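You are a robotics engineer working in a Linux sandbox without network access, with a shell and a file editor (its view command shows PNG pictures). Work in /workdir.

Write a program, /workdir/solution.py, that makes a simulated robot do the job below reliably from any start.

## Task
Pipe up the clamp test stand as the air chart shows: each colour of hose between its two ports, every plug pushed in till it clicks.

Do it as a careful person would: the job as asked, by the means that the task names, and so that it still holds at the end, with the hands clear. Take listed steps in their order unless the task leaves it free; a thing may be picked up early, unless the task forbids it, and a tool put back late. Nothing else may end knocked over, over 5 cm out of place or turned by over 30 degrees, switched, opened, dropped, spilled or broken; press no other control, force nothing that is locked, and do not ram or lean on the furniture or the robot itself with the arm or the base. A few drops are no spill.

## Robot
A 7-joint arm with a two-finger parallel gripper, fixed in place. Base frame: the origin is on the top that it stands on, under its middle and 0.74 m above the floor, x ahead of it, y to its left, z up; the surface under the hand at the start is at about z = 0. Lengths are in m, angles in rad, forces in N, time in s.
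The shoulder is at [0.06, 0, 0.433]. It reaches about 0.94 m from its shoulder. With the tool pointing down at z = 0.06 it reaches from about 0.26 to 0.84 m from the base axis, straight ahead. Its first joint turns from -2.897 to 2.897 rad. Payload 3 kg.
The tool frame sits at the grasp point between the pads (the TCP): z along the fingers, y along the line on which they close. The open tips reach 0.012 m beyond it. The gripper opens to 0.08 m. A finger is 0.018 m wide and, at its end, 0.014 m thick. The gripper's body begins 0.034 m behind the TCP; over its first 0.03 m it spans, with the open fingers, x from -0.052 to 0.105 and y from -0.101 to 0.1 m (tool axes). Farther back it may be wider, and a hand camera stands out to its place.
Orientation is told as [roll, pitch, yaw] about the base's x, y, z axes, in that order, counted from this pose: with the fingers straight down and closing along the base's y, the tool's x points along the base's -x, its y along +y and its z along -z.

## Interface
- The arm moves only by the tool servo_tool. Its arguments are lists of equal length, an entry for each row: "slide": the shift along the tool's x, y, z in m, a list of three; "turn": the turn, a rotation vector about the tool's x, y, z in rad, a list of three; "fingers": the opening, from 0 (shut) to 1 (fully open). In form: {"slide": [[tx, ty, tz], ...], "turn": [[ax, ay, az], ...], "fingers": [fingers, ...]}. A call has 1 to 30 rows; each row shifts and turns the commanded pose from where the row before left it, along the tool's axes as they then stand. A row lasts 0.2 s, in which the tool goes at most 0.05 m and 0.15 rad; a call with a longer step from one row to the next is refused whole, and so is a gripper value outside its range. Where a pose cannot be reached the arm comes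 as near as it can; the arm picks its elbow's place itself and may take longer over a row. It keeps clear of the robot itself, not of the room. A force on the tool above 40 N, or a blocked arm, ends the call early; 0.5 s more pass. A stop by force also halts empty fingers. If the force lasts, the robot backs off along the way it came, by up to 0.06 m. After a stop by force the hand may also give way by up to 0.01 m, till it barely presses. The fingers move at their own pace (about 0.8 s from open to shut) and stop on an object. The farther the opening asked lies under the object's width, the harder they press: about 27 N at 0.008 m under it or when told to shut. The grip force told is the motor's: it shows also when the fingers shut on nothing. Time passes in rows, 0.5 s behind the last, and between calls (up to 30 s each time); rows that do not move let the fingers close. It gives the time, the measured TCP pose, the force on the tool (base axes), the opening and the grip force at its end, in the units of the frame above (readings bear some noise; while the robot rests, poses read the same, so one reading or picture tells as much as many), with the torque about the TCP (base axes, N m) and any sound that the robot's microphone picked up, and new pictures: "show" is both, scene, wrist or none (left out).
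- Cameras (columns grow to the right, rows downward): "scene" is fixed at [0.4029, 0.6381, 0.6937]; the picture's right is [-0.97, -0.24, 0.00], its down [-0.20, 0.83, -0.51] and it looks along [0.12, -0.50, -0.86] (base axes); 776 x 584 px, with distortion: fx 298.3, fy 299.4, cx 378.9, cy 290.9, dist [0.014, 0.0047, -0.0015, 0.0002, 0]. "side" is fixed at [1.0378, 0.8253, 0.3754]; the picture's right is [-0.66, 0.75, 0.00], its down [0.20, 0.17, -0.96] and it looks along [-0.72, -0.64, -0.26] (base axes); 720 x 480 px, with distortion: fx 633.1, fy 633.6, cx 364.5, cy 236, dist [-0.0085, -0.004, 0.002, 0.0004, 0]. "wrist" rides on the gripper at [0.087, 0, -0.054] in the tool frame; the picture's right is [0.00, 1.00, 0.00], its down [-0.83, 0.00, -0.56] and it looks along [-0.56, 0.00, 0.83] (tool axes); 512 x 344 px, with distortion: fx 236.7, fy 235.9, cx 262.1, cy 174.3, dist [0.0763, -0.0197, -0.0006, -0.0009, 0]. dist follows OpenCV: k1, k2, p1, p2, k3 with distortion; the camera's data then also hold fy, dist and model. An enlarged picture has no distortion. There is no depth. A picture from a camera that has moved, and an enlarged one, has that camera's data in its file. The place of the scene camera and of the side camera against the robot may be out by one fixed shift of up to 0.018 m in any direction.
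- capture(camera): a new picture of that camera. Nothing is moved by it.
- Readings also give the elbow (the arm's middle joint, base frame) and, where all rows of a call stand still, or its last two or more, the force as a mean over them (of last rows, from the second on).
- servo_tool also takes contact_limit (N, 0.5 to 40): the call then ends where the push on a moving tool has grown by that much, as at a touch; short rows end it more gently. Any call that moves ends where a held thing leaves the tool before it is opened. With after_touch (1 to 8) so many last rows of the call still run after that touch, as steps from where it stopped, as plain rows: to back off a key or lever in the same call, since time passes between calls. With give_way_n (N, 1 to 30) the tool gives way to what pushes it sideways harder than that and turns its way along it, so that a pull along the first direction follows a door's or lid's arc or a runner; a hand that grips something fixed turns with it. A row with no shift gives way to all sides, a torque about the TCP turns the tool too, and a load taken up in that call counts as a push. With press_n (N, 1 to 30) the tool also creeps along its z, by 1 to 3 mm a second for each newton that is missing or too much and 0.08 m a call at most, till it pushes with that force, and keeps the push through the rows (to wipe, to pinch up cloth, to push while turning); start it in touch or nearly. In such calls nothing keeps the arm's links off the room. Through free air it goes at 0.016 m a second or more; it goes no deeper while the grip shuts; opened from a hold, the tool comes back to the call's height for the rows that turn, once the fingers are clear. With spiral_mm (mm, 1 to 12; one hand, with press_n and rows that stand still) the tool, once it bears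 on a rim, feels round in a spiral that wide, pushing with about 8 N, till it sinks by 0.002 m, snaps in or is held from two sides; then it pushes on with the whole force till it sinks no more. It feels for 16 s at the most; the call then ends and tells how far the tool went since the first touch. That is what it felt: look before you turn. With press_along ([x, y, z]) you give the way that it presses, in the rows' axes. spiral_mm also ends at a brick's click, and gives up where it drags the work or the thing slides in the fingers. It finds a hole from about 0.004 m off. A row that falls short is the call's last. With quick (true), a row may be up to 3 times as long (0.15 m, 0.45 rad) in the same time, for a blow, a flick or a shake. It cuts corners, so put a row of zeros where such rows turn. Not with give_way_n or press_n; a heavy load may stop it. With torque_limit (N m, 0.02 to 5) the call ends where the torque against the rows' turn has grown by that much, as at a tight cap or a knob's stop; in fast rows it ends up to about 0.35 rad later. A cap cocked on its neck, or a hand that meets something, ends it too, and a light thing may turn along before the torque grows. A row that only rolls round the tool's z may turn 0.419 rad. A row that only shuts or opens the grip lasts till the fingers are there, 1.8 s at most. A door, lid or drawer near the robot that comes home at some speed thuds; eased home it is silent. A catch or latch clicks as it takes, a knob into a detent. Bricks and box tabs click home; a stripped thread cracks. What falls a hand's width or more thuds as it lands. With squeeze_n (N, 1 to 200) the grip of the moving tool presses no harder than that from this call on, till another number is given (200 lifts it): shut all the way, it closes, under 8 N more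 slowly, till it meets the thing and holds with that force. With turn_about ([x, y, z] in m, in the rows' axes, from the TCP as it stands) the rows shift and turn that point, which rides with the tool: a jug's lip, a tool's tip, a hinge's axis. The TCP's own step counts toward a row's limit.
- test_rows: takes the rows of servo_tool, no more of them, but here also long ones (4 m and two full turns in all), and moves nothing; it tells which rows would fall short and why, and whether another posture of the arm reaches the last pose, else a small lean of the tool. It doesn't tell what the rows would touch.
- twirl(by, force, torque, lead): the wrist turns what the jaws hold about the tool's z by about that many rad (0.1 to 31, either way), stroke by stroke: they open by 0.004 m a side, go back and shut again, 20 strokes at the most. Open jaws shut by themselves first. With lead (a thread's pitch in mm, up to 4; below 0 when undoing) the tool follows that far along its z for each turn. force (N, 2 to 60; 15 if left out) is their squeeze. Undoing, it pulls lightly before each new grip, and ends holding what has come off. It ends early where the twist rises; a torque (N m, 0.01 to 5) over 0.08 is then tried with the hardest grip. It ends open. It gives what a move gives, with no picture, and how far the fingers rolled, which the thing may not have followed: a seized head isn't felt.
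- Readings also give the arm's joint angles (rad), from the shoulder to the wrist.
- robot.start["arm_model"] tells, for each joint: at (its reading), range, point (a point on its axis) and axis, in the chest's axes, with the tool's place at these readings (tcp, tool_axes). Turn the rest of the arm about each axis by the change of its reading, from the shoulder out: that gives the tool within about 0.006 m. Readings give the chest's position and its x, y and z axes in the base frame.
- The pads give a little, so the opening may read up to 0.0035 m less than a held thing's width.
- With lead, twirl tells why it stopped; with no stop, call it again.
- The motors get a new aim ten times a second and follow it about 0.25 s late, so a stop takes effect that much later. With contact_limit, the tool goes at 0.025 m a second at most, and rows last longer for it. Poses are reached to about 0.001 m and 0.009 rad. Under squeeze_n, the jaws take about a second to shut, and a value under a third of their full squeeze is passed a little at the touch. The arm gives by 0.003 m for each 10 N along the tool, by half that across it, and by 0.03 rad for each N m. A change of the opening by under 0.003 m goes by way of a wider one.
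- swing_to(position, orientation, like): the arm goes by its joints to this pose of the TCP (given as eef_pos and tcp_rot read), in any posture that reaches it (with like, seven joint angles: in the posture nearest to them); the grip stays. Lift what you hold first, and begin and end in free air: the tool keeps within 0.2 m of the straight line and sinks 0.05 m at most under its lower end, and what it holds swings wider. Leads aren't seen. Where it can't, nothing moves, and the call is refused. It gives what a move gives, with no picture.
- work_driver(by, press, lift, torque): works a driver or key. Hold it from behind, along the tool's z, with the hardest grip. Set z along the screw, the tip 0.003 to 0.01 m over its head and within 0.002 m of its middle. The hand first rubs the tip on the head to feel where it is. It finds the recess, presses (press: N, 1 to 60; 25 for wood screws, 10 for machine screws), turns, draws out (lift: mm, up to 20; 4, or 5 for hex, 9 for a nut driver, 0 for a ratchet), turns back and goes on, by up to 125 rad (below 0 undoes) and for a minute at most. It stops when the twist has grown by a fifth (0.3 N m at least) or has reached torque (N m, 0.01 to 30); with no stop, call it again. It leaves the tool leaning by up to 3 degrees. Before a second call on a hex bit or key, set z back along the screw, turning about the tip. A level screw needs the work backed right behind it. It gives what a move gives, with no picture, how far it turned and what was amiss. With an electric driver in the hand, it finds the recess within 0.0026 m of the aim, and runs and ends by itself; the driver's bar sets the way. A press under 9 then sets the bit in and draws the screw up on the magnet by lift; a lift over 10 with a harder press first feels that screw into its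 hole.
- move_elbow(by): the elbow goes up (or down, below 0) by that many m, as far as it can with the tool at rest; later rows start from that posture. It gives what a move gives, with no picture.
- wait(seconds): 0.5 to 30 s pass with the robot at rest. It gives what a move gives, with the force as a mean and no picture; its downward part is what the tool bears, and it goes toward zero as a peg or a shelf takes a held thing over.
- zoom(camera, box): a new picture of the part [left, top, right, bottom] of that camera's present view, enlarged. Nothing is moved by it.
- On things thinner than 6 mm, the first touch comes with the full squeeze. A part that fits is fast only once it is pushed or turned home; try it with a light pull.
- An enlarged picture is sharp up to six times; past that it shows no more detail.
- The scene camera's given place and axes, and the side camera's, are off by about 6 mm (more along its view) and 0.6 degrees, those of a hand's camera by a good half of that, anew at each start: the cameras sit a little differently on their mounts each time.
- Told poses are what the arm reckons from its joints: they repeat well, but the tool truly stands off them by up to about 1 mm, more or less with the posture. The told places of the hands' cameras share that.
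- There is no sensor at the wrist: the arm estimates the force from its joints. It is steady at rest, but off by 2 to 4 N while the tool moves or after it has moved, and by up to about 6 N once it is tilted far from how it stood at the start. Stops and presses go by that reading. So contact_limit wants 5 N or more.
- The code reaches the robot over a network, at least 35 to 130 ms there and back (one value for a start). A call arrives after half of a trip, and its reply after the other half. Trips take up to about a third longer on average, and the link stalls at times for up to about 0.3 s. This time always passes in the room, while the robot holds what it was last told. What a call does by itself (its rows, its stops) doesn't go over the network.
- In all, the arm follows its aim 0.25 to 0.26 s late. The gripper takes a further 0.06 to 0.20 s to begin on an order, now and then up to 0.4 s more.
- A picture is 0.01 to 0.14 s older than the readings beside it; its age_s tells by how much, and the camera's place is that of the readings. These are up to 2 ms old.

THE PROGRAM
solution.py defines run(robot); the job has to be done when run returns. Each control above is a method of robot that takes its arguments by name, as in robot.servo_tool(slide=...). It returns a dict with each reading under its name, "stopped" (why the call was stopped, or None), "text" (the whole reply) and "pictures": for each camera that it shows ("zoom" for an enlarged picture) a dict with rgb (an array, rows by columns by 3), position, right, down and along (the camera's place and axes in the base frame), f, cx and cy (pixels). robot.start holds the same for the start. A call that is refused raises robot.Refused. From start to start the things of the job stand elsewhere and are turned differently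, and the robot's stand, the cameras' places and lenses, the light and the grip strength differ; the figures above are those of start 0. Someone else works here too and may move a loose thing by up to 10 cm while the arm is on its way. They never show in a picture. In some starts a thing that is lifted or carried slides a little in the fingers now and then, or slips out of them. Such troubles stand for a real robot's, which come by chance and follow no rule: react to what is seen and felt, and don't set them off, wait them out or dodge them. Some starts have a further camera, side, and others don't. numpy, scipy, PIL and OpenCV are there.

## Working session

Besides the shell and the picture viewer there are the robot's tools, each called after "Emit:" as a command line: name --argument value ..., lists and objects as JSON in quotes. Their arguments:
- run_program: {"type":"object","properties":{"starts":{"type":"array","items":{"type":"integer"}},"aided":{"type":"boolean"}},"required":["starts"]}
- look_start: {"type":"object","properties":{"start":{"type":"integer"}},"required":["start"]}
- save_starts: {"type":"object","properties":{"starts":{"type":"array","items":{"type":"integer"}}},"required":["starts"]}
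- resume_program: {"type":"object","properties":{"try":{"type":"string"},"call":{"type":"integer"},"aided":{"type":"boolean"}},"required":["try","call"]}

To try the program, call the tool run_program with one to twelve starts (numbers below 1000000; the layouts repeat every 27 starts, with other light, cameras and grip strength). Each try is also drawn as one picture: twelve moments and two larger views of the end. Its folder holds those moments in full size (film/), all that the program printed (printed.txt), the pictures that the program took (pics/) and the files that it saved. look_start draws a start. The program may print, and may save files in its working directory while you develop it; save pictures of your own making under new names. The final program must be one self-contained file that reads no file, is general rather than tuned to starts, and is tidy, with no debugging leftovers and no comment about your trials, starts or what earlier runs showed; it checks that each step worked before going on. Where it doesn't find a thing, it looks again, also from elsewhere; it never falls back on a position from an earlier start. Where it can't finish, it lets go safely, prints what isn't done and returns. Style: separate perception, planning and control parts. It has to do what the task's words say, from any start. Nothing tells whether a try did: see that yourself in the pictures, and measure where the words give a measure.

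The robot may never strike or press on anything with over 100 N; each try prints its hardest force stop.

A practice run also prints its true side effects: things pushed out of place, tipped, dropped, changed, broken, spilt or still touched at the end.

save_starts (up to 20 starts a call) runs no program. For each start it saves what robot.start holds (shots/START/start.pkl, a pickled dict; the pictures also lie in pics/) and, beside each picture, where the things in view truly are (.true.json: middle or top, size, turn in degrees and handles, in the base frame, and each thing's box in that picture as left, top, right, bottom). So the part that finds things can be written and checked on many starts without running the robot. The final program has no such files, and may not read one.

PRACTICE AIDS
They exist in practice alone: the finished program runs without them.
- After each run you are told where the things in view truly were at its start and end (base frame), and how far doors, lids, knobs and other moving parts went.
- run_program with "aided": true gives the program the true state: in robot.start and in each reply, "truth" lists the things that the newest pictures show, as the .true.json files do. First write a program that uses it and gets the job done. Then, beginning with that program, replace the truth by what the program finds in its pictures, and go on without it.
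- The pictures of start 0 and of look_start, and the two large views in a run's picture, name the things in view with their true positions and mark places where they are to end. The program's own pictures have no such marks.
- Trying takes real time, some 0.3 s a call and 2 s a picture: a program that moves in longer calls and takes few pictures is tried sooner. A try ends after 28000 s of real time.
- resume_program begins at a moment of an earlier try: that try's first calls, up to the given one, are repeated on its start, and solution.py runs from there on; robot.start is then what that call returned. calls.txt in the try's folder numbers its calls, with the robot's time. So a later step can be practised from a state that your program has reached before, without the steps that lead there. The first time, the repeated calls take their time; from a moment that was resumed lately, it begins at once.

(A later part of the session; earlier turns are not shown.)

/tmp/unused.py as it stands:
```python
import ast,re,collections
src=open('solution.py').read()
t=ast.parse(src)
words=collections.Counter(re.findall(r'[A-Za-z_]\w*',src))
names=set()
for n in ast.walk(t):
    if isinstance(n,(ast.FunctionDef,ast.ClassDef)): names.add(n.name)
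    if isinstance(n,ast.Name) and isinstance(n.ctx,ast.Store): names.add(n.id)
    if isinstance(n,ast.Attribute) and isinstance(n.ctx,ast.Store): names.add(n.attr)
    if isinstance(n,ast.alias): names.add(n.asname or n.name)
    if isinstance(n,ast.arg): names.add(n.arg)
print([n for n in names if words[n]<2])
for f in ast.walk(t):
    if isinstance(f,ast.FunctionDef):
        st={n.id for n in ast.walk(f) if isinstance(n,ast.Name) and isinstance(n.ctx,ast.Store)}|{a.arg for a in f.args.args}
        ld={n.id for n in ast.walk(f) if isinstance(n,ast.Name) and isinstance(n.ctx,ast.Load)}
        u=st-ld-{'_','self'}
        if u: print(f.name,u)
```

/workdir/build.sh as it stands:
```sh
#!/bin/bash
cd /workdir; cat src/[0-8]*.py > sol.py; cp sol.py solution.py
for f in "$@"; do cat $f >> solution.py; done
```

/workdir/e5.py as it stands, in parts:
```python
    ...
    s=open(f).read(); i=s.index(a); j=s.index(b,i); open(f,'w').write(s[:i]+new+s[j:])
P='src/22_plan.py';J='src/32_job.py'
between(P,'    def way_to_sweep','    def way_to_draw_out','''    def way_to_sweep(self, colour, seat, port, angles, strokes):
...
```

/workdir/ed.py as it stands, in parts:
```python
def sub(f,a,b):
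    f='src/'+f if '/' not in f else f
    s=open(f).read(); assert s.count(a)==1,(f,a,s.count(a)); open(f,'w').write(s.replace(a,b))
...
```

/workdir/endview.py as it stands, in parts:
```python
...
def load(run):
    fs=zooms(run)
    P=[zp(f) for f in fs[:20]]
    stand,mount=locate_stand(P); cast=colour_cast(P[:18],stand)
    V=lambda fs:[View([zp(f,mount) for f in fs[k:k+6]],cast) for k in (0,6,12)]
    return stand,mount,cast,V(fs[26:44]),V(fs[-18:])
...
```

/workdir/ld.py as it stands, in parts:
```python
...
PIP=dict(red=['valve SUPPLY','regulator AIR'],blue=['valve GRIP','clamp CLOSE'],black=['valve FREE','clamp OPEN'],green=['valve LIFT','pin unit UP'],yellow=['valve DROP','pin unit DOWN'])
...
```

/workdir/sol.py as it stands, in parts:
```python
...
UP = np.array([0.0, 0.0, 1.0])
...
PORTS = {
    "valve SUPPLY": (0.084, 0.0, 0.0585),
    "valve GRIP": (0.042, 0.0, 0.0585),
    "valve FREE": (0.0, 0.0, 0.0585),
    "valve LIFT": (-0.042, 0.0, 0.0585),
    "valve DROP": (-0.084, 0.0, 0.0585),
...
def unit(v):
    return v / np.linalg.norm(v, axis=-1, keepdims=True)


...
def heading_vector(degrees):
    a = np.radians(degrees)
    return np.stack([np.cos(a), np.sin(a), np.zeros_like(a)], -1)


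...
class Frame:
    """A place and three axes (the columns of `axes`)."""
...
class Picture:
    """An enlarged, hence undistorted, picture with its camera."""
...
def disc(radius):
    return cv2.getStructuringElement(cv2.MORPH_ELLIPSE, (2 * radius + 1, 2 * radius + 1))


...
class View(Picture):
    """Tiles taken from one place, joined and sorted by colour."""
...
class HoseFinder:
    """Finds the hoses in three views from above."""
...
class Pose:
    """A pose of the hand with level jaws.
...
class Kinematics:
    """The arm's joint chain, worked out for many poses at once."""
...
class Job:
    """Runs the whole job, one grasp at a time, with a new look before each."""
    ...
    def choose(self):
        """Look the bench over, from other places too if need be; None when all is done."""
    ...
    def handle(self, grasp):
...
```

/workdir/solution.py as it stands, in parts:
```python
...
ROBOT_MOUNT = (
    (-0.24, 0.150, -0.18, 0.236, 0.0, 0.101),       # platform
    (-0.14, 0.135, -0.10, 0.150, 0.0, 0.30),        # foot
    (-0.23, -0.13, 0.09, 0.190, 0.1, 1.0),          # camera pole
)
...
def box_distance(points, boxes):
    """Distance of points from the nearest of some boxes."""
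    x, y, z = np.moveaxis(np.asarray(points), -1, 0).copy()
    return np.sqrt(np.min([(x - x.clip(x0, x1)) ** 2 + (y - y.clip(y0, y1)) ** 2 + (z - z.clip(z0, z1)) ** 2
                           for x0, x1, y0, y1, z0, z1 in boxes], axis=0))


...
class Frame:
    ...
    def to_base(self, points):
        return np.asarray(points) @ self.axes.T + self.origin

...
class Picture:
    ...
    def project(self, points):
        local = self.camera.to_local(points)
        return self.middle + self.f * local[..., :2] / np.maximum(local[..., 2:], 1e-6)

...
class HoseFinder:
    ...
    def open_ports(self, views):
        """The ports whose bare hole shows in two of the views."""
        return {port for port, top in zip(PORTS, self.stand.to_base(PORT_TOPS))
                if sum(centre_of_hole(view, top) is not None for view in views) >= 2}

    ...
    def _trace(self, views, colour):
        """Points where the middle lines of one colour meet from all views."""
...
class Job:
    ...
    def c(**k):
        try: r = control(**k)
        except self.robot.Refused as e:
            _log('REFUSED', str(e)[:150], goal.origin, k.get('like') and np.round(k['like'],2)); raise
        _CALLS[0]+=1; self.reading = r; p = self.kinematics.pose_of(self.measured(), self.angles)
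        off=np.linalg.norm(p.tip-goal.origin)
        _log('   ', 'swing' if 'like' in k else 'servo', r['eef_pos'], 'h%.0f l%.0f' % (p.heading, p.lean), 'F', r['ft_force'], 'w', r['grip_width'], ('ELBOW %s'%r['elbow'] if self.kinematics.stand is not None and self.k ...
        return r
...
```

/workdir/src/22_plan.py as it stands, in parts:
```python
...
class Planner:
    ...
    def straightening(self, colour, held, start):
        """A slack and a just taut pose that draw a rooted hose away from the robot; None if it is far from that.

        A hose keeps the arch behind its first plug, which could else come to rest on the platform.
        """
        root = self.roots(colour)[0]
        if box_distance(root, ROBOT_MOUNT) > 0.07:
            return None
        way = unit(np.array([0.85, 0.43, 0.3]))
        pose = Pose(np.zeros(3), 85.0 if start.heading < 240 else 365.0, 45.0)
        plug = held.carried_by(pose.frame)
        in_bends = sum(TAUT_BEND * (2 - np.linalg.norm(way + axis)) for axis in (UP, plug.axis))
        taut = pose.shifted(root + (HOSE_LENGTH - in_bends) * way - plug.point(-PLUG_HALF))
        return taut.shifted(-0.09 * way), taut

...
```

View /workdir/v/a.jpg

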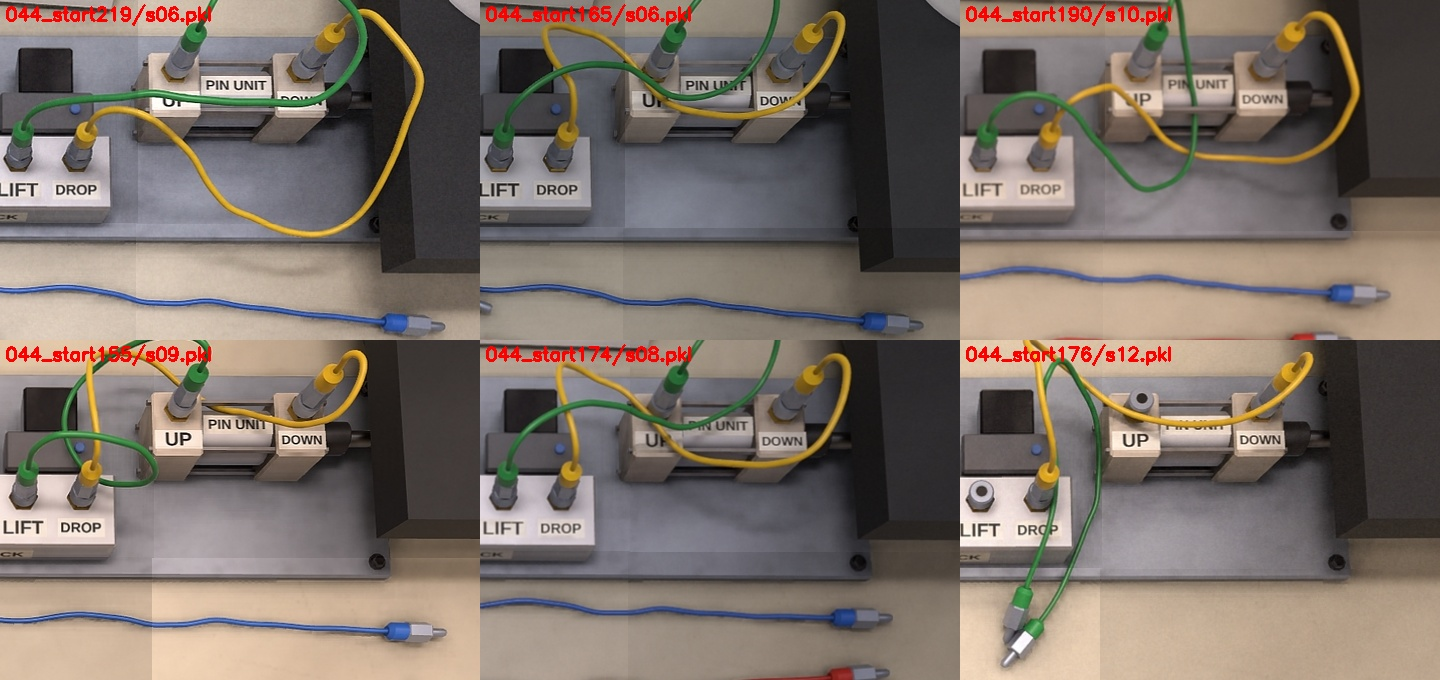

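```bash
cd /workdir && python - <<'E'
from ed import *
sub('22_plan.py','''        way = unit(np.array([0.85, 0.43, 0.3]))
        pose = Pose(np.zeros(3), 85.0 if start.heading < 240 else 365.0, 45.0)
''','''        heading, bearing = (94.0, 41.0) if start.heading < 240 else (365.0, 27.0)
        way = unit(heading_vector(bearing) + 0.32 * UP)
        pose = Pose(np.zeros(3), heading, 45.0)
''')
E
cat > tails/goon.py <<'E'

class _R:
    def __init__(s, r, start): s._r=r; s.start=start
    def __getattr__(s, n): return getattr(s._r, n)
def run(robot):
    RUN='044_start176'
    def pic(d,mount):
        d=dict(d);d['rgb']=cv2.imdecode(d['rgb'],1);return Picture(d,mount)
    d=pickle.load(open('/workdir/runs/%s/s01.pkl'%RUN,'rb'));d['stand']=Frame(**d['stand']);d['views']=[View([pic(t,d['mount']) for t in T],d['cast']) for T in d['tiles']]
    st=dict(robot.start); st['pictures']=robot.capture(camera='wrist')['pictures']
    K=Kinematics(pickle.load(open('/workdir/shots/0/start.pkl','rb')))
    globals()['Kinematics']=lambda s:K
    job=Job(_R(robot,st)); arm=job.arm
    job.stand=K.stand=d['stand']; arm.mount=d['mount']; job.cast=d['cast']; job.latched=set(PORTS)-{'valve LIFT','pin unit UP'}
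    job.piping=dict(red=['valve SUPPLY','regulator AIR'],blue=['valve GRIP','clamp CLOSE'],black=['valve FREE','clamp OPEN'],green=['valve LIFT','pin unit UP'],yellow=['valve DROP','pin unit DOWN'])
    F=job.finder=HoseFinder(job.stand,job.piping)
    F.dark_marks=[(v,cv2.dilate(v.masks['black'],disc(4))) for v in d['views']]
    for _ in range(10):
        g=job.choose()
        if g is None: print('done'); return
        job.handle(g)
E
./build.sh tails/debug.py tails/goon.py; tail -3 runs/044_start176/calls.txt
```

```text
692 937.4 s servo_tool
693 938.1 s servo_tool
694 946.3 s servo_tool
```

Emit:
resume_program --try "044_start176" --call 694

```text
start 176: the program ran to its end; ended at 1260 s after 226 calls; force stops 0; side effects: none; picture: runs/045_start176/film.png
truly, at the start (base frame, m): green air hose middle [0.339, 0.374, 0.004]; green air plug middle [0.559, 0.374, 0.007], turned -92.0 degrees; green air plug middle [0.119, 0.358, 0.007], turned -87.0 degrees; black air hose middle [0.473, 0.375, 0.004]; black air plug middle [0.691, 0.404, 0.007], turned -87.0 degrees; black air plug middle [0.256, 0.338, 0.007], turned -82.0 degrees; red air hose middle [0.339, 0.31, 0.004]; red air plug middle [0.559, 0.308, 0.007], turned -91.0 degrees; red air plug middle [0.119, 0.319, 0.007], turned -92.0 degrees; yellow air hose middle [0.548, 0.274, 0.004]; yellow air plug middle [0.767, 0.252, 0.007], turned -95.0 degrees; yellow air plug middle [0.328, 0.291, 0.007], turned -95.0 degrees; blue air hose middle [0.322, 0.263, 0.004]; blue air plug middle [0.542, 0.259, 0.007], turned -92.0 degrees; blue air plug middle [0.101, 0.273, 0.007], turned -92.0 degrees
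truly, at the end (base frame, m): green air hose middle [0.285, 0.17, 0.101]; green air plug middle [0.277, 0.116, 0.08], turned -134.0 degrees; green air plug middle [0.388, 0.177, 0.068], turned -28.0 degrees; black air hose middle [0.583, 0.14, 0.087]; black air plug middle [0.662, 0.091, 0.08], turned 34.0 degrees; black air plug middle [0.43, 0.177, 0.068], turned 137.0 degrees; red air hose middle [0.565, 0.113, 0.129]; red air plug middle [0.642, 0.183, 0.068], turned -21.0 degrees; red air plug middle [0.514, 0.177, 0.068], turned -157.0 degrees; yellow air hose middle [0.297, 0.127, 0.079]; yellow air plug middle [0.188, 0.116, 0.08], turned -93.0 degrees; yellow air plug middle [0.346, 0.177, 0.068], turned -135.0 degrees; blue air hose middle [0.497, 0.073, 0.099]; blue air plug middle [0.472, 0.177, 0.068], turned 79.0 degrees; blue air plug middle [0.573, 0.091, 0.08], turned 148.0 degrees
done
```

```bash
cd /workdir && ./build.sh && cp -r src src_v12 && diff solution.py solution_v11.py; awk 'length>120' solution.py | wc -l; python /tmp/unused.py; tail -5 solution.py
```

```text
1333,1335c1333,1334
<         heading, bearing = (94.0, 41.0) if start.heading < 240 else (365.0, 27.0)
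<         way = unit(heading_vector(bearing) + 0.32 * UP)
<         pose = Pose(np.zeros(3), heading, 45.0)
---
>         way = unit(np.array([0.62, 0.72, 0.3]))
>         pose = Pose(np.zeros(3), 100.0 if start.heading < 240 else 380.0, 45.0)
0
[]
        job.work()
    except Setback as setback:
        print(f"Stopped: {setback}.")
    missing = [port for port in PORTS if port not in job.latched]
    print(f"Not done: no plug in {', '.join(missing)}." if missing else "All ten plugs have clicked in.")
```

Emit:
run_program --starts '[243,244,245,246,247,249,251,255,256,257]'

```text
start 243: the program ran to its end; ended at 1253 s after 931 calls; force stops 0; side effects: none; picture: runs/046_start243/film.png
truly, at the start (base frame, m): green air hose middle [0.388, 0.358, 0.004]; green air plug middle [0.609, 0.367, 0.007], turned -87.0 degrees; green air plug middle [0.168, 0.343, 0.007], turned -87.0 degrees; black air hose middle [0.412, 0.282, 0.004]; black air plug middle [0.629, 0.319, 0.007], turned -80.0 degrees; black air plug middle [0.196, 0.238, 0.007], turned -79.0 degrees; red air hose middle [0.339, 0.302, 0.004]; red air plug middle [0.559, 0.32, 0.007], turned -85.0 degrees; red air plug middle [0.119, 0.289, 0.007], turned -86.0 degrees; yellow air hose middle [0.54, 0.242, 0.004]; yellow air plug middle [0.761, 0.243, 0.007], turned -89.0 degrees; yellow air plug middle [0.32, 0.234, 0.007], turned -88.0 degrees; blue air hose middle [0.301, 0.217, 0.004]; blue air plug middle [0.522, 0.211, 0.007], turned -92.0 degrees; blue air plug middle [0.081, 0.23, 0.007], turned -93.0 degrees; air chart middle [0.446, -0.106, 0.133], turned -180.0 degrees
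truly, at the end (base frame, m): green air hose middle [0.363, 0.057, 0.071]; green air plug middle [0.388, 0.127, 0.068], turned 27.0 degrees; green air plug middle [0.277, 0.066, 0.08], turned 114.0 degrees; black air hose middle [0.587, 0.097, 0.087]; black air plug middle [0.662, 0.041, 0.08], turned 29.0 degrees; black air plug middle [0.43, 0.127, 0.068], turned -152.0 degrees; red air hose middle [0.543, 0.071, 0.127]; red air plug middle [0.642, 0.133, 0.068], turned -20.0 degrees; red air plug middle [0.514, 0.127, 0.068], turned -157.0 degrees; yellow air hose middle [0.24, 0.112, 0.079]; yellow air plug middle [0.188, 0.066, 0.08], turned -93.0 degrees; yellow air plug middle [0.346, 0.127, 0.068], turned -119.0 degrees; blue air hose middle [0.507, 0.035, 0.077]; blue air plug middle [0.573, 0.041, 0.08], turned 48.0 degrees; blue air plug middle [0.472, 0.127, 0.068], turned -165.0 degrees
With the green hose: the plug has moved too far in the fingers.
All ten plugs have clicked in.

start 244: the program ran to its end; ended at 1125 s after 859 calls; force stops 0; side effects: none; picture: runs/046_start244/film.png
truly, at the start (base frame, m): green air hose middle [0.321, 0.373, 0.004]; green air plug middle [0.541, 0.381, 0.007], turned -88.0 degrees; green air plug middle [0.1, 0.361, 0.007], turned -87.0 degrees; black air hose middle [0.515, 0.373, 0.003]; black air plug middle [0.731, 0.327, 0.007], turned -102.0 degrees; black air plug middle [0.298, 0.413, 0.007], turned -101.0 degrees; red air hose middle [0.349, 0.308, 0.004]; red air plug middle [0.57, 0.316, 0.007], turned -88.0 degrees; red air plug middle [0.129, 0.306, 0.007], turned -89.0 degrees; yellow air hose middle [0.504, 0.276, 0.004]; yellow air plug middle [0.724,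 0.263, 0.007], turned -93.0 degrees; yellow air plug middle [0.283, 0.282, 0.007], turned -92.0 degrees; blue air hose middle [0.318, 0.258, 0.004]; blue air plug middle [0.538, 0.253, 0.007], turned -92.0 degrees; blue air plug middle [0.097, 0.269, 0.007], turned -92.0 degrees
truly, at the end (base frame, m): green air hose middle [0.307, 0.14, 0.08]; green air plug middle [0.277, 0.116, 0.08], turned -64.0 degrees; green air plug middle [0.388, 0.177, 0.068], turned 28.0 degrees; black air hose middle [0.582, 0.143, 0.09]; black air plug middle [0.43, 0.177, 0.068], turned -105.0 degrees; black air plug middle [0.662, 0.091, 0.08], turned -87.0 degrees; red air hose middle [0.544, 0.122, 0.13]; red air plug middle [0.642, 0.183, 0.068], turned -18.0 degrees; red air plug middle [0.514, 0.177, 0.068], turned -156.0 degrees; yellow air hose middle [0.28, 0.128, 0.09]; yellow air plug middle [0.346, 0.177, 0.068], turned -21.0 degrees; yellow air plug middle [0.188, 0.116, 0.08], turned -120.0 degrees; blue air hose middle [0.483, 0.082, 0.14]; blue air plug middle [0.573, 0.091, 0.08], turned 19.0 degrees; blue air plug middle [0.472, 0.177, 0.068], turned 130.0 degrees
All ten plugs have clicked in.

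start 245: the program ran to its end; ended at 946 s after 743 calls; force stops 0; side effects: none; picture: runs/046_start245/film.png
truly, at the start (base frame, m): green air hose middle [0.288, 0.309, 0.004]; green air plug middle [0.508, 0.331, 0.007], turned -83.0 degrees; green air plug middle [0.07, 0.278, 0.007], turned -84.0 degrees; black air hose middle [0.602, 0.298, 0.004]; black air plug middle [0.822, 0.311, 0.007], turned -88.0 degrees; black air plug middle [0.382, 0.297, 0.007], turned -92.0 degrees; red air hose middle [0.477, 0.275, 0.004]; red air plug middle [0.697, 0.277, 0.007], turned -93.0 degrees; red air plug middle [0.257, 0.26, 0.007], turned -83.0 degrees; yellow air hose middle [0.544, 0.255, 0.004]; yellow air plug middle [0.765, 0.261, 0.007], turned -88.0 degrees; yellow air plug middle [0.324, 0.244, 0.007], turned -88.0 degrees; blue air hose middle [0.417, 0.21, 0.004]; blue air plug middle [0.638, 0.211, 0.007], turned -90.0 degrees; blue air plug middle [0.197, 0.215, 0.007], turned -91.0 degrees; air chart middle [0.597, -0.157, 0.133], turned -175.0 degrees
truly, at the end (base frame, m): green air hose middle [0.333, 0.072, 0.091]; green air plug middle [0.327, 0.066, 0.08], turned -61.0 degrees; green air plug middle [0.438, 0.127, 0.068], turned -34.0 degrees; black air hose middle [0.634, 0.1, 0.088]; black air plug middle [0.712, 0.041, 0.08], turned 93.0 degrees; black air plug middle [0.48, 0.127, 0.068], turned 146.0 degrees; red air hose middle [0.669, 0.117, 0.084]; red air plug middle [0.564, 0.127, 0.068], turned -153.0 degrees; red air plug middle [0.692, 0.133, 0.068], turned 174.0 degrees; yellow air hose middle [0.281, 0.094, 0.079]; yellow air plug middle [0.396, 0.127, 0.068], turned 54.0 degrees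; yellow air plug middle [0.238, 0.066, 0.08], turned 156.0 degrees; blue air hose middle [0.525, 0.032, 0.126]; blue air plug middle [0.522, 0.127, 0.068], turned 73.0 degrees; blue air plug middle [0.623, 0.041, 0.08], turned 87.0 degrees
All ten plugs have clicked in.

start 246: the program ran to its end; ended at 1156 s after 849 calls; force stops 0; side effects: none; picture: runs/046_start246/film.png
truly, at the start (base frame, m): green air hose middle [0.437, 0.319, 0.003]; green air plug middle [0.655, 0.313, 0.007], turned -81.0 degrees; green air plug middle [0.218, 0.339, 0.007], turned -90.0 degrees; black air hose middle [0.642, 0.26, 0.005]; black air plug middle [0.852, 0.209, 0.007], turned -90.0 degrees; black air plug middle [0.432, 0.301, 0.007], turned -84.0 degrees; red air hose middle [0.393, 0.319, 0.005]; red air plug middle [0.608, 0.35, 0.007], turned -94.0 degrees; red air plug middle [0.18, 0.264, 0.007], turned -80.0 degrees; yellow air hose middle [0.579, 0.241, 0.004]; yellow air plug middle [0.797, 0.271, 0.007], turned -79.0 degrees; yellow air plug middle [0.36, 0.244, 0.007], turned -100.0 degrees; blue air hose middle [0.307, 0.219, 0.004]; blue air plug middle [0.527, 0.204, 0.007], turned -94.0 degrees; blue air plug middle [0.087, 0.239, 0.007], turned -95.0 degrees; air chart middle [0.513, -0.124, 0.133], turned 176.0 degrees
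truly, at the end (base frame, m): green air hose middle [0.308, 0.108, 0.075]; green air plug middle [0.277, 0.066, 0.08], turned 55.0 degrees; green air plug middle [0.388, 0.127, 0.068], turned -92.0 degrees; black air hose middle [0.581, 0.091, 0.085]; black air plug middle [0.43, 0.127, 0.068], turned -71.0 degrees; black air plug middle [0.662, 0.041, 0.08], turned -88.0 degrees; red air hose middle [0.548, 0.069, 0.129]; red air plug middle [0.642, 0.133, 0.068], turned -21.0 degrees; red air plug middle [0.514, 0.127, 0.068], turned 145.0 degrees; yellow air hose middle [0.281, 0.085, 0.09]; yellow air plug middle [0.188, 0.066, 0.08], turned -93.0 degrees; yellow air plug middle [0.346, 0.127, 0.068], turned -85.0 degrees; blue air hose middle [0.515, 0.115, 0.088]; blue air plug middle [0.472, 0.127, 0.068], turned 91.0 degrees; blue air plug middle [0.573, 0.041, 0.08], turned 27.0 degrees
All ten plugs have clicked in.

start 247: the program ran to its end; ended at 1105 s after 802 calls; force stops 0; side effects: none; picture: runs/046_start247/film.png
truly, at the start (base frame, m): green air hose middle [0.262, 0.34, 0.004]; green air plug middle [0.479, 0.378, 0.007], turned -80.0 degrees; green air plug middle [0.046, 0.296, 0.007], turned -79.0 degrees; black air hose middle [0.458, 0.277, 0.004]; black air plug middle [0.678, 0.263, 0.007], turned -93.0 degrees; black air plug middle [0.238, 0.283, 0.007], turned -89.0 degrees; red air hose middle [0.358, 0.312, 0.004]; red air plug middle [0.573, 0.358, 0.007], turned -73.0 degrees; red air plug middle [0.139, 0.291, 0.007], turned -87.0 degrees; yellow air hose middle [0.617, 0.303, 0.005]; yellow air plug middle [0.833, 0.34, 0.007], turned -86.0 degrees; yellow air plug middle [0.406, 0.24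, 0.007], turned -70.0 degrees; blue air hose middle [0.38, 0.255, 0.004]; blue air plug middle [0.601, 0.255, 0.007], turned -90.0 degrees; blue air plug middle [0.159, 0.255, 0.007], turned -91.0 degrees; air chart middle [0.387, -0.096, 0.133], turned 172.0 degrees
truly, at the end (base frame, m): green air hose middle [0.34, 0.146, 0.083]; green air plug middle [0.327, 0.116, 0.08], turned -67.0 degrees; green air plug middle [0.438, 0.177, 0.068], turned 19.0 degrees; black air hose middle [0.629, 0.139, 0.087]; black air plug middle [0.712, 0.091, 0.08], turned 33.0 degrees; black air plug middle [0.48, 0.177, 0.068], turned 140.0 degrees; red air hose middle [0.653, 0.236, 0.089]; red air plug middle [0.692, 0.183, 0.068], turned 86.0 degrees; red air plug middle [0.564, 0.177, 0.068], turned -21.0 degrees; yellow air hose middle [0.285, 0.123, 0.084]; yellow air plug middle [0.238, 0.116, 0.08], turned -29.0 degrees; yellow air plug middle [0.396, 0.177, 0.068], turned -11.0 degrees; blue air hose middle [0.522, 0.087, 0.133]; blue air plug middle [0.522, 0.177, 0.068], turned 25.0 degrees; blue air plug middle [0.623, 0.091, 0.08], turned 88.0 degrees
All ten plugs have clicked in.

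start 249: the program ran to its end; ended at 979 s after 768 calls; force stops 0; side effects: none; picture: runs/046_start249/film.png
truly, at the start (base frame, m): green air hose middle [0.427, 0.362, 0.004]; green air plug middle [0.647, 0.344, 0.007], turned -94.0 degrees; green air plug middle [0.207, 0.375, 0.007], turned -94.0 degrees; black air hose middle [0.509, 0.253, 0.004]; black air plug middle [0.729, 0.27, 0.007], turned -86.0 degrees; black air plug middle [0.289, 0.232, 0.007], turned -85.0 degrees; red air hose middle [0.351, 0.301, 0.004]; red air plug middle [0.57, 0.291, 0.007], turned -86.0 degrees; red air plug middle [0.134, 0.339, 0.007], turned -100.0 degrees; yellow air hose middle [0.586, 0.228, 0.004]; yellow air plug middle [0.806, 0.218, 0.007], turned -92.0 degrees; yellow air plug middle [0.365, 0.231, 0.007], turned -91.0 degrees; blue air hose middle [0.407, 0.217, 0.004]; blue air plug middle [0.628, 0.208, 0.007], turned -93.0 degrees; blue air plug middle [0.187, 0.232, 0.007], turned -94.0 degrees
truly, at the end (base frame, m): green air hose middle [0.339, 0.105, 0.083]; green air plug middle [0.327, 0.066, 0.08], turned -45.0 degrees; green air plug middle [0.438, 0.127, 0.068], turned 27.0 degrees; black air hose middle [0.637, 0.088, 0.096]; black air plug middle [0.712, 0.041, 0.08], turned 33.0 degrees; black air plug middle [0.48, 0.127, 0.068], turned -164.0 degrees; red air hose middle [0.676, 0.13, 0.084]; red air plug middle [0.692, 0.133, 0.068], turned 85.0 degrees; red air plug middle [0.564, 0.127, 0.068], turned 20.0 degrees; yellow air hose middle [0.271, 0.097, 0.073]; yellow air plug middle [0.238, 0.066, 0.08], turned -93.0 degrees; yellow air plug middle [0.396, 0.127, 0.068], turned -81.0 degrees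; blue air hose middle [0.519, 0.039, 0.129]; blue air plug middle [0.522, 0.127, 0.068], turned 48.0 degrees; blue air plug middle [0.623, 0.041, 0.08], turned 87.0 degrees
All ten plugs have clicked in.

start 251: the program ran to its end; ended at 1214 s after 956 calls; force stops 0; side effects: none; picture: runs/046_start251/film.png
truly, at the start (base frame, m): green air hose middle [0.45, 0.414, 0.004]; green air plug middle [0.671, 0.423, 0.007], turned -87.0 degrees; green air plug middle [0.23, 0.399, 0.007], turned -84.0 degrees; black air hose middle [0.524, 0.388, 0.004]; black air plug middle [0.743, 0.373, 0.007], turned -96.0 degrees; black air plug middle [0.306, 0.369, 0.007], turned -76.0 degrees; red air hose middle [0.434, 0.344, 0.004]; red air plug middle [0.652, 0.374, 0.007], turned -82.0 degrees; red air plug middle [0.215, 0.319, 0.007], turned -83.0 degrees; yellow air hose middle [0.6, 0.272, 0.004]; yellow air plug middle [0.82, 0.251, 0.007], turned -95.0 degrees; yellow air plug middle [0.38, 0.287, 0.007], turned -94.0 degrees; blue air hose middle [0.441, 0.261, 0.004]; blue air plug middle [0.661, 0.256, 0.007], turned -92.0 degrees; blue air plug middle [0.22, 0.271, 0.007], turned -92.0 degrees
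truly, at the end (base frame, m): green air hose middle [0.339, 0.118, 0.09]; green air plug middle [0.327, 0.116, 0.08], turned -57.0 degrees; green air plug middle [0.438, 0.177, 0.068], turned 31.0 degrees; black air hose middle [0.629, 0.144, 0.088]; black air plug middle [0.48, 0.177, 0.068], turned -82.0 degrees; black air plug middle [0.712, 0.091, 0.08], turned -88.0 degrees; red air hose middle [0.68, 0.181, 0.085]; red air plug middle [0.692, 0.183, 0.068], turned 59.0 degrees; red air plug middle [0.564, 0.177, 0.068], turned 53.0 degrees; yellow air hose middle [0.281, 0.144, 0.077]; yellow air plug middle [0.396, 0.177, 0.068], turned 69.0 degrees; yellow air plug middle [0.238, 0.116, 0.08], turned 151.0 degrees; blue air hose middle [0.522, 0.091, 0.14]; blue air plug middle [0.522, 0.177, 0.068], turned 23.0 degrees; blue air plug middle [0.623, 0.091, 0.08], turned 91.0 degrees
With the yellow hose: there is no room to take the plug.
With the yellow hose: the plug is not properly in the fingers.
All ten plugs have clicked in.

start 255: the program ran to its end; ended at 1136 s after 844 calls; force stops 0; side effects: none; picture: runs/046_start255/film.png
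truly, at the start (base frame, m): green air hose middle [0.308, 0.409, 0.004]; green air plug middle [0.527, 0.43, 0.007], turned -84.0 degrees; green air plug middle [0.089, 0.382, 0.007], turned -83.0 degrees; black air hose middle [0.418, 0.342, 0.004]; black air plug middle [0.634, 0.386, 0.007], turned -78.0 degrees; black air plug middle [0.204, 0.29, 0.007], turned -75.0 degrees; red air hose middle [0.334, 0.306, 0.004]; red air plug middle [0.554, 0.318, 0.007], turned -87.0 degrees; red air plug middle [0.113, 0.3, 0.007], turned -88.0 degrees; yellow air hose middle [0.589, 0.283, 0.004]; yellow air plug middle [0.809, 0.268, 0.007], turned -94.0 degrees; yellow air plug middle [0.368, 0.292, 0.007], turned -93.0 degrees; blue air hose middle [0.33, 0.252, 0.004]; blue air plug middle [0.551, 0.255, 0.007], turned -90.0 degrees; blue air plug middle [0.109, 0.255, 0.007], turned -90.0 degrees
truly, at the end (base frame, m): green air hose middle [0.298, 0.144, 0.085]; green air plug middle [0.277, 0.116, 0.08], turned -64.0 degrees; green air plug middle [0.388, 0.177, 0.068], turned 27.0 degrees; black air hose middle [0.584, 0.146, 0.076]; black air plug middle [0.662, 0.091, 0.08], turned 34.0 degrees; black air plug middle [0.43, 0.177, 0.068], turned -160.0 degrees; red air hose middle [0.544, 0.124, 0.131]; red air plug middle [0.642, 0.183, 0.068], turned -20.0 degrees; red air plug middle [0.514, 0.177, 0.068], turned -160.0 degrees; yellow air hose middle [0.245, 0.142, 0.088]; yellow air plug middle [0.188, 0.116, 0.08], turned -92.0 degrees; yellow air plug middle [0.346, 0.177, 0.068], turned -99.0 degrees; blue air hose middle [0.473, 0.088, 0.136]; blue air plug middle [0.573, 0.091, 0.08], turned -33.0 degrees; blue air plug middle [0.472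, 0.177, 0.068], turned 140.0 degrees
All ten plugs have clicked in.

start 256: the program ran to its end; ended at 1220 s after 925 calls; force stops 0; side effects: none; picture: runs/046_start256/film.png
truly, at the start (base frame, m): green air hose middle [0.4, 0.413, 0.004]; green air plug middle [0.621, 0.406, 0.007], turned -91.0 degrees; green air plug middle [0.18, 0.413, 0.007], turned -91.0 degrees; black air hose middle [0.501, 0.389, 0.004]; black air plug middle [0.719, 0.364, 0.007], turned -98.0 degrees; black air plug middle [0.281, 0.389, 0.007], turned -86.0 degrees; red air hose middle [0.246, 0.305, 0.004]; red air plug middle [0.466, 0.321, 0.007], turned -86.0 degrees; red air plug middle [0.025, 0.296, 0.007], turned -87.0 degrees; yellow air hose middle [0.502, 0.305, 0.004]; yellow air plug middle [0.722, 0.318, 0.007], turned -86.0 degrees; yellow air plug middle [0.282, 0.285, 0.007], turned -85.0 degrees; blue air hose middle [0.283, 0.254, 0.004]; blue air plug middle [0.503, 0.261, 0.007], turned -89.0 degrees; blue air plug middle [0.062, 0.252, 0.007], turned -89.0 degrees
truly, at the end (base frame, m): green air hose middle [0.269, 0.167, 0.105]; green air plug middle [0.388, 0.177, 0.068], turned -33.0 degrees; green air plug middle [0.277, 0.116, 0.08], turned 172.0 degrees; black air hose middle [0.581, 0.132, 0.09]; black air plug middle [0.662, 0.091, 0.08], turned 31.0 degrees; black air plug middle [0.43, 0.177, 0.068], turned 167.0 degrees; red air hose middle [0.591, 0.192, 0.065]; red air plug middle [0.642, 0.183, 0.068], turned 175.0 degrees; red air plug middle [0.514, 0.177, 0.068], turned 58.0 degrees; yellow air hose middle [0.295, 0.135, 0.084]; yellow air plug middle [0.188, 0.116, 0.08], turned -89.0 degrees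; yellow air plug middle [0.346, 0.177, 0.068], turned 24.0 degrees; blue air hose middle [0.476, 0.084, 0.133]; blue air plug middle [0.472, 0.178, 0.068], turned 81.0 degrees; blue air plug middle [0.573, 0.091, 0.08], turned 26.0 degrees
With the red hose: the plug has moved too far in the fingers.
All ten plugs have clicked in.

start 257: the program ran to its end; ended at 1046 s after 808 calls; force stops 0; side effects: none; picture: runs/046_start257/film.png
truly, at the start (base frame, m): green air hose middle [0.339, 0.374, 0.004]; green air plug middle [0.559, 0.374, 0.007], turned -92.0 degrees; green air plug middle [0.119, 0.358, 0.007], turned -87.0 degrees; black air hose middle [0.473, 0.375, 0.004]; black air plug middle [0.691, 0.404, 0.007], turned -87.0 degrees; black air plug middle [0.256, 0.338, 0.007], turned -82.0 degrees; red air hose middle [0.339, 0.31, 0.004]; red air plug middle [0.559, 0.308, 0.007], turned -91.0 degrees; red air plug middle [0.119, 0.319, 0.007], turned -92.0 degrees; yellow air hose middle [0.548, 0.274, 0.004]; yellow air plug middle [0.767, 0.252, 0.007], turned -95.0 degrees; yellow air plug middle [0.328, 0.291, 0.007], turned -95.0 degrees; blue air hose middle [0.322, 0.263, 0.004]; blue air plug middle [0.542, 0.259, 0.007], turned -92.0 degrees; blue air plug middle [0.101, 0.273, 0.007], turned -92.0 degrees
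truly, at the end (base frame, m): green air hose middle [0.285, 0.124, 0.095]; green air plug middle [0.277, 0.116, 0.08], turned -69.0 degrees; green air plug middle [0.388, 0.177, 0.068], turned -32.0 degrees; black air hose middle [0.582, 0.139, 0.088]; black air plug middle [0.662, 0.091, 0.08], turned 32.0 degrees; black air plug middle [0.43, 0.177, 0.068], turned 136.0 degrees; red air hose middle [0.544, 0.121, 0.129]; red air plug middle [0.642, 0.183, 0.068], turned -19.0 degrees; red air plug middle [0.514, 0.177, 0.068], turned -157.0 degrees; yellow air hose middle [0.266, 0.162, 0.077]; yellow air plug middle [0.188, 0.116, 0.08], turned -91.0 degrees; yellow air plug middle [0.346, 0.177, 0.068], turned -147.0 degrees; blue air hose middle [0.483, 0.076, 0.115]; blue air plug middle [0.573, 0.091, 0.08], turned -30.0 degrees; blue air plug middle [0.472, 0.177, 0.068], turned -160.0 degrees
All ten plugs have clicked in.
```

```bash
cd /workdir && cmp solution.py runs/046_start246/solution.py && echo same && python - <<'E'
from endview import *
ims=[]
for r in sorted(glob.glob('runs/046*')):
    run=r.split('/')[1]
    stand,mount,cast,v0,v1=load(run)
    F=HoseFinder(stand,PIP);F.dark_marks=[(v,cv2.dilate(v.masks['black'],disc(4))) for v in v0]
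    print(run,stand.origin.round(2),'gap mm',round(1000*box_distance(F._trace(v1,'yellow'),ROBOT_MOUNT).min()),'open',F.open_ports(v1))
    v=v1[2];c=v.project(stand.to_base([0,-.03,.07])).astype(int)
    im=cv2.resize(v.rgb[max(c[1]-165,0):c[1]+165,c[0]-480:c[0]+480,::-1].astype(np.uint8),(900,310));cv2.putText(im,run,(5,22),0,.7,(0,0,255),2);ims.append(im)
cv2.imwrite('v/final.jpg',np.vstack([np.hstack(ims[k:k+2]) for k in range(0,10,2)]))
E
```

```text
same
046_start243 [0.43 0.13 0.  ] gap mm 17 open set()
046_start244 [0.43 0.18 0.  ] gap mm 36 open set()
046_start245 [0.48 0.13 0.  ] gap mm 38 open set()
046_start246 [0.43 0.13 0.  ] gap mm 37 open set()
046_start247 [0.48 0.18 0.  ] gap mm 38 open set()
046_start249 [0.48 0.13 0.  ] gap mm 30 open set()
046_start251 [0.48 0.18 0.  ] gap mm 40 open set()
046_start255 [0.43 0.18 0.  ] gap mm 16 open set()
046_start256 [0.43 0.18 0.  ] gap mm 57 open set()
046_start257 [0.43 0.18 0.  ] gap mm 35 open set()
```

View /workdir/v/final.jpg

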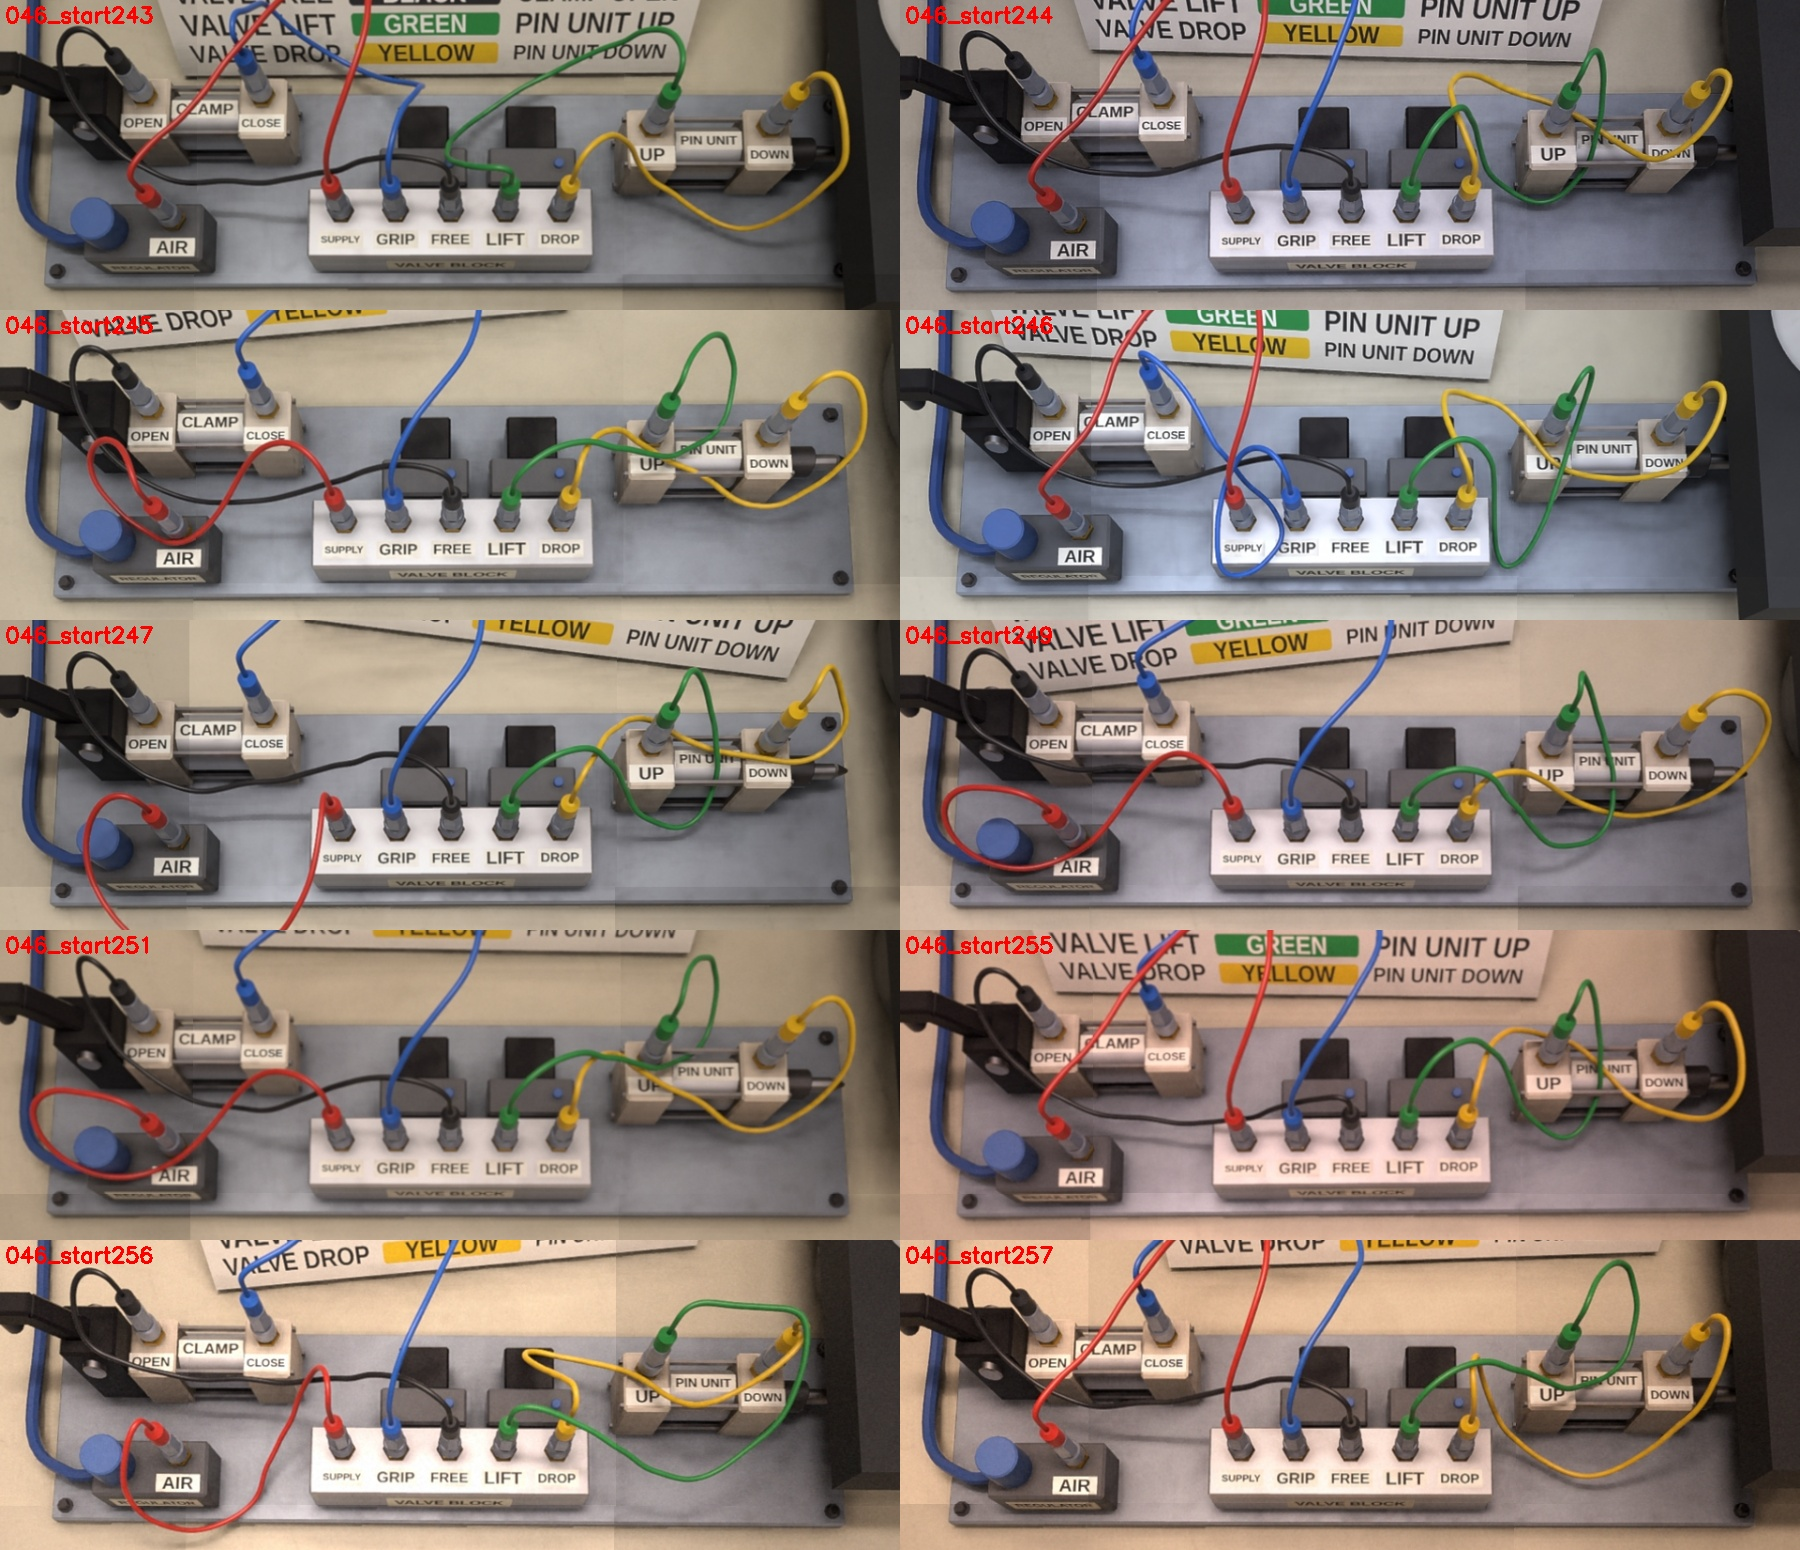

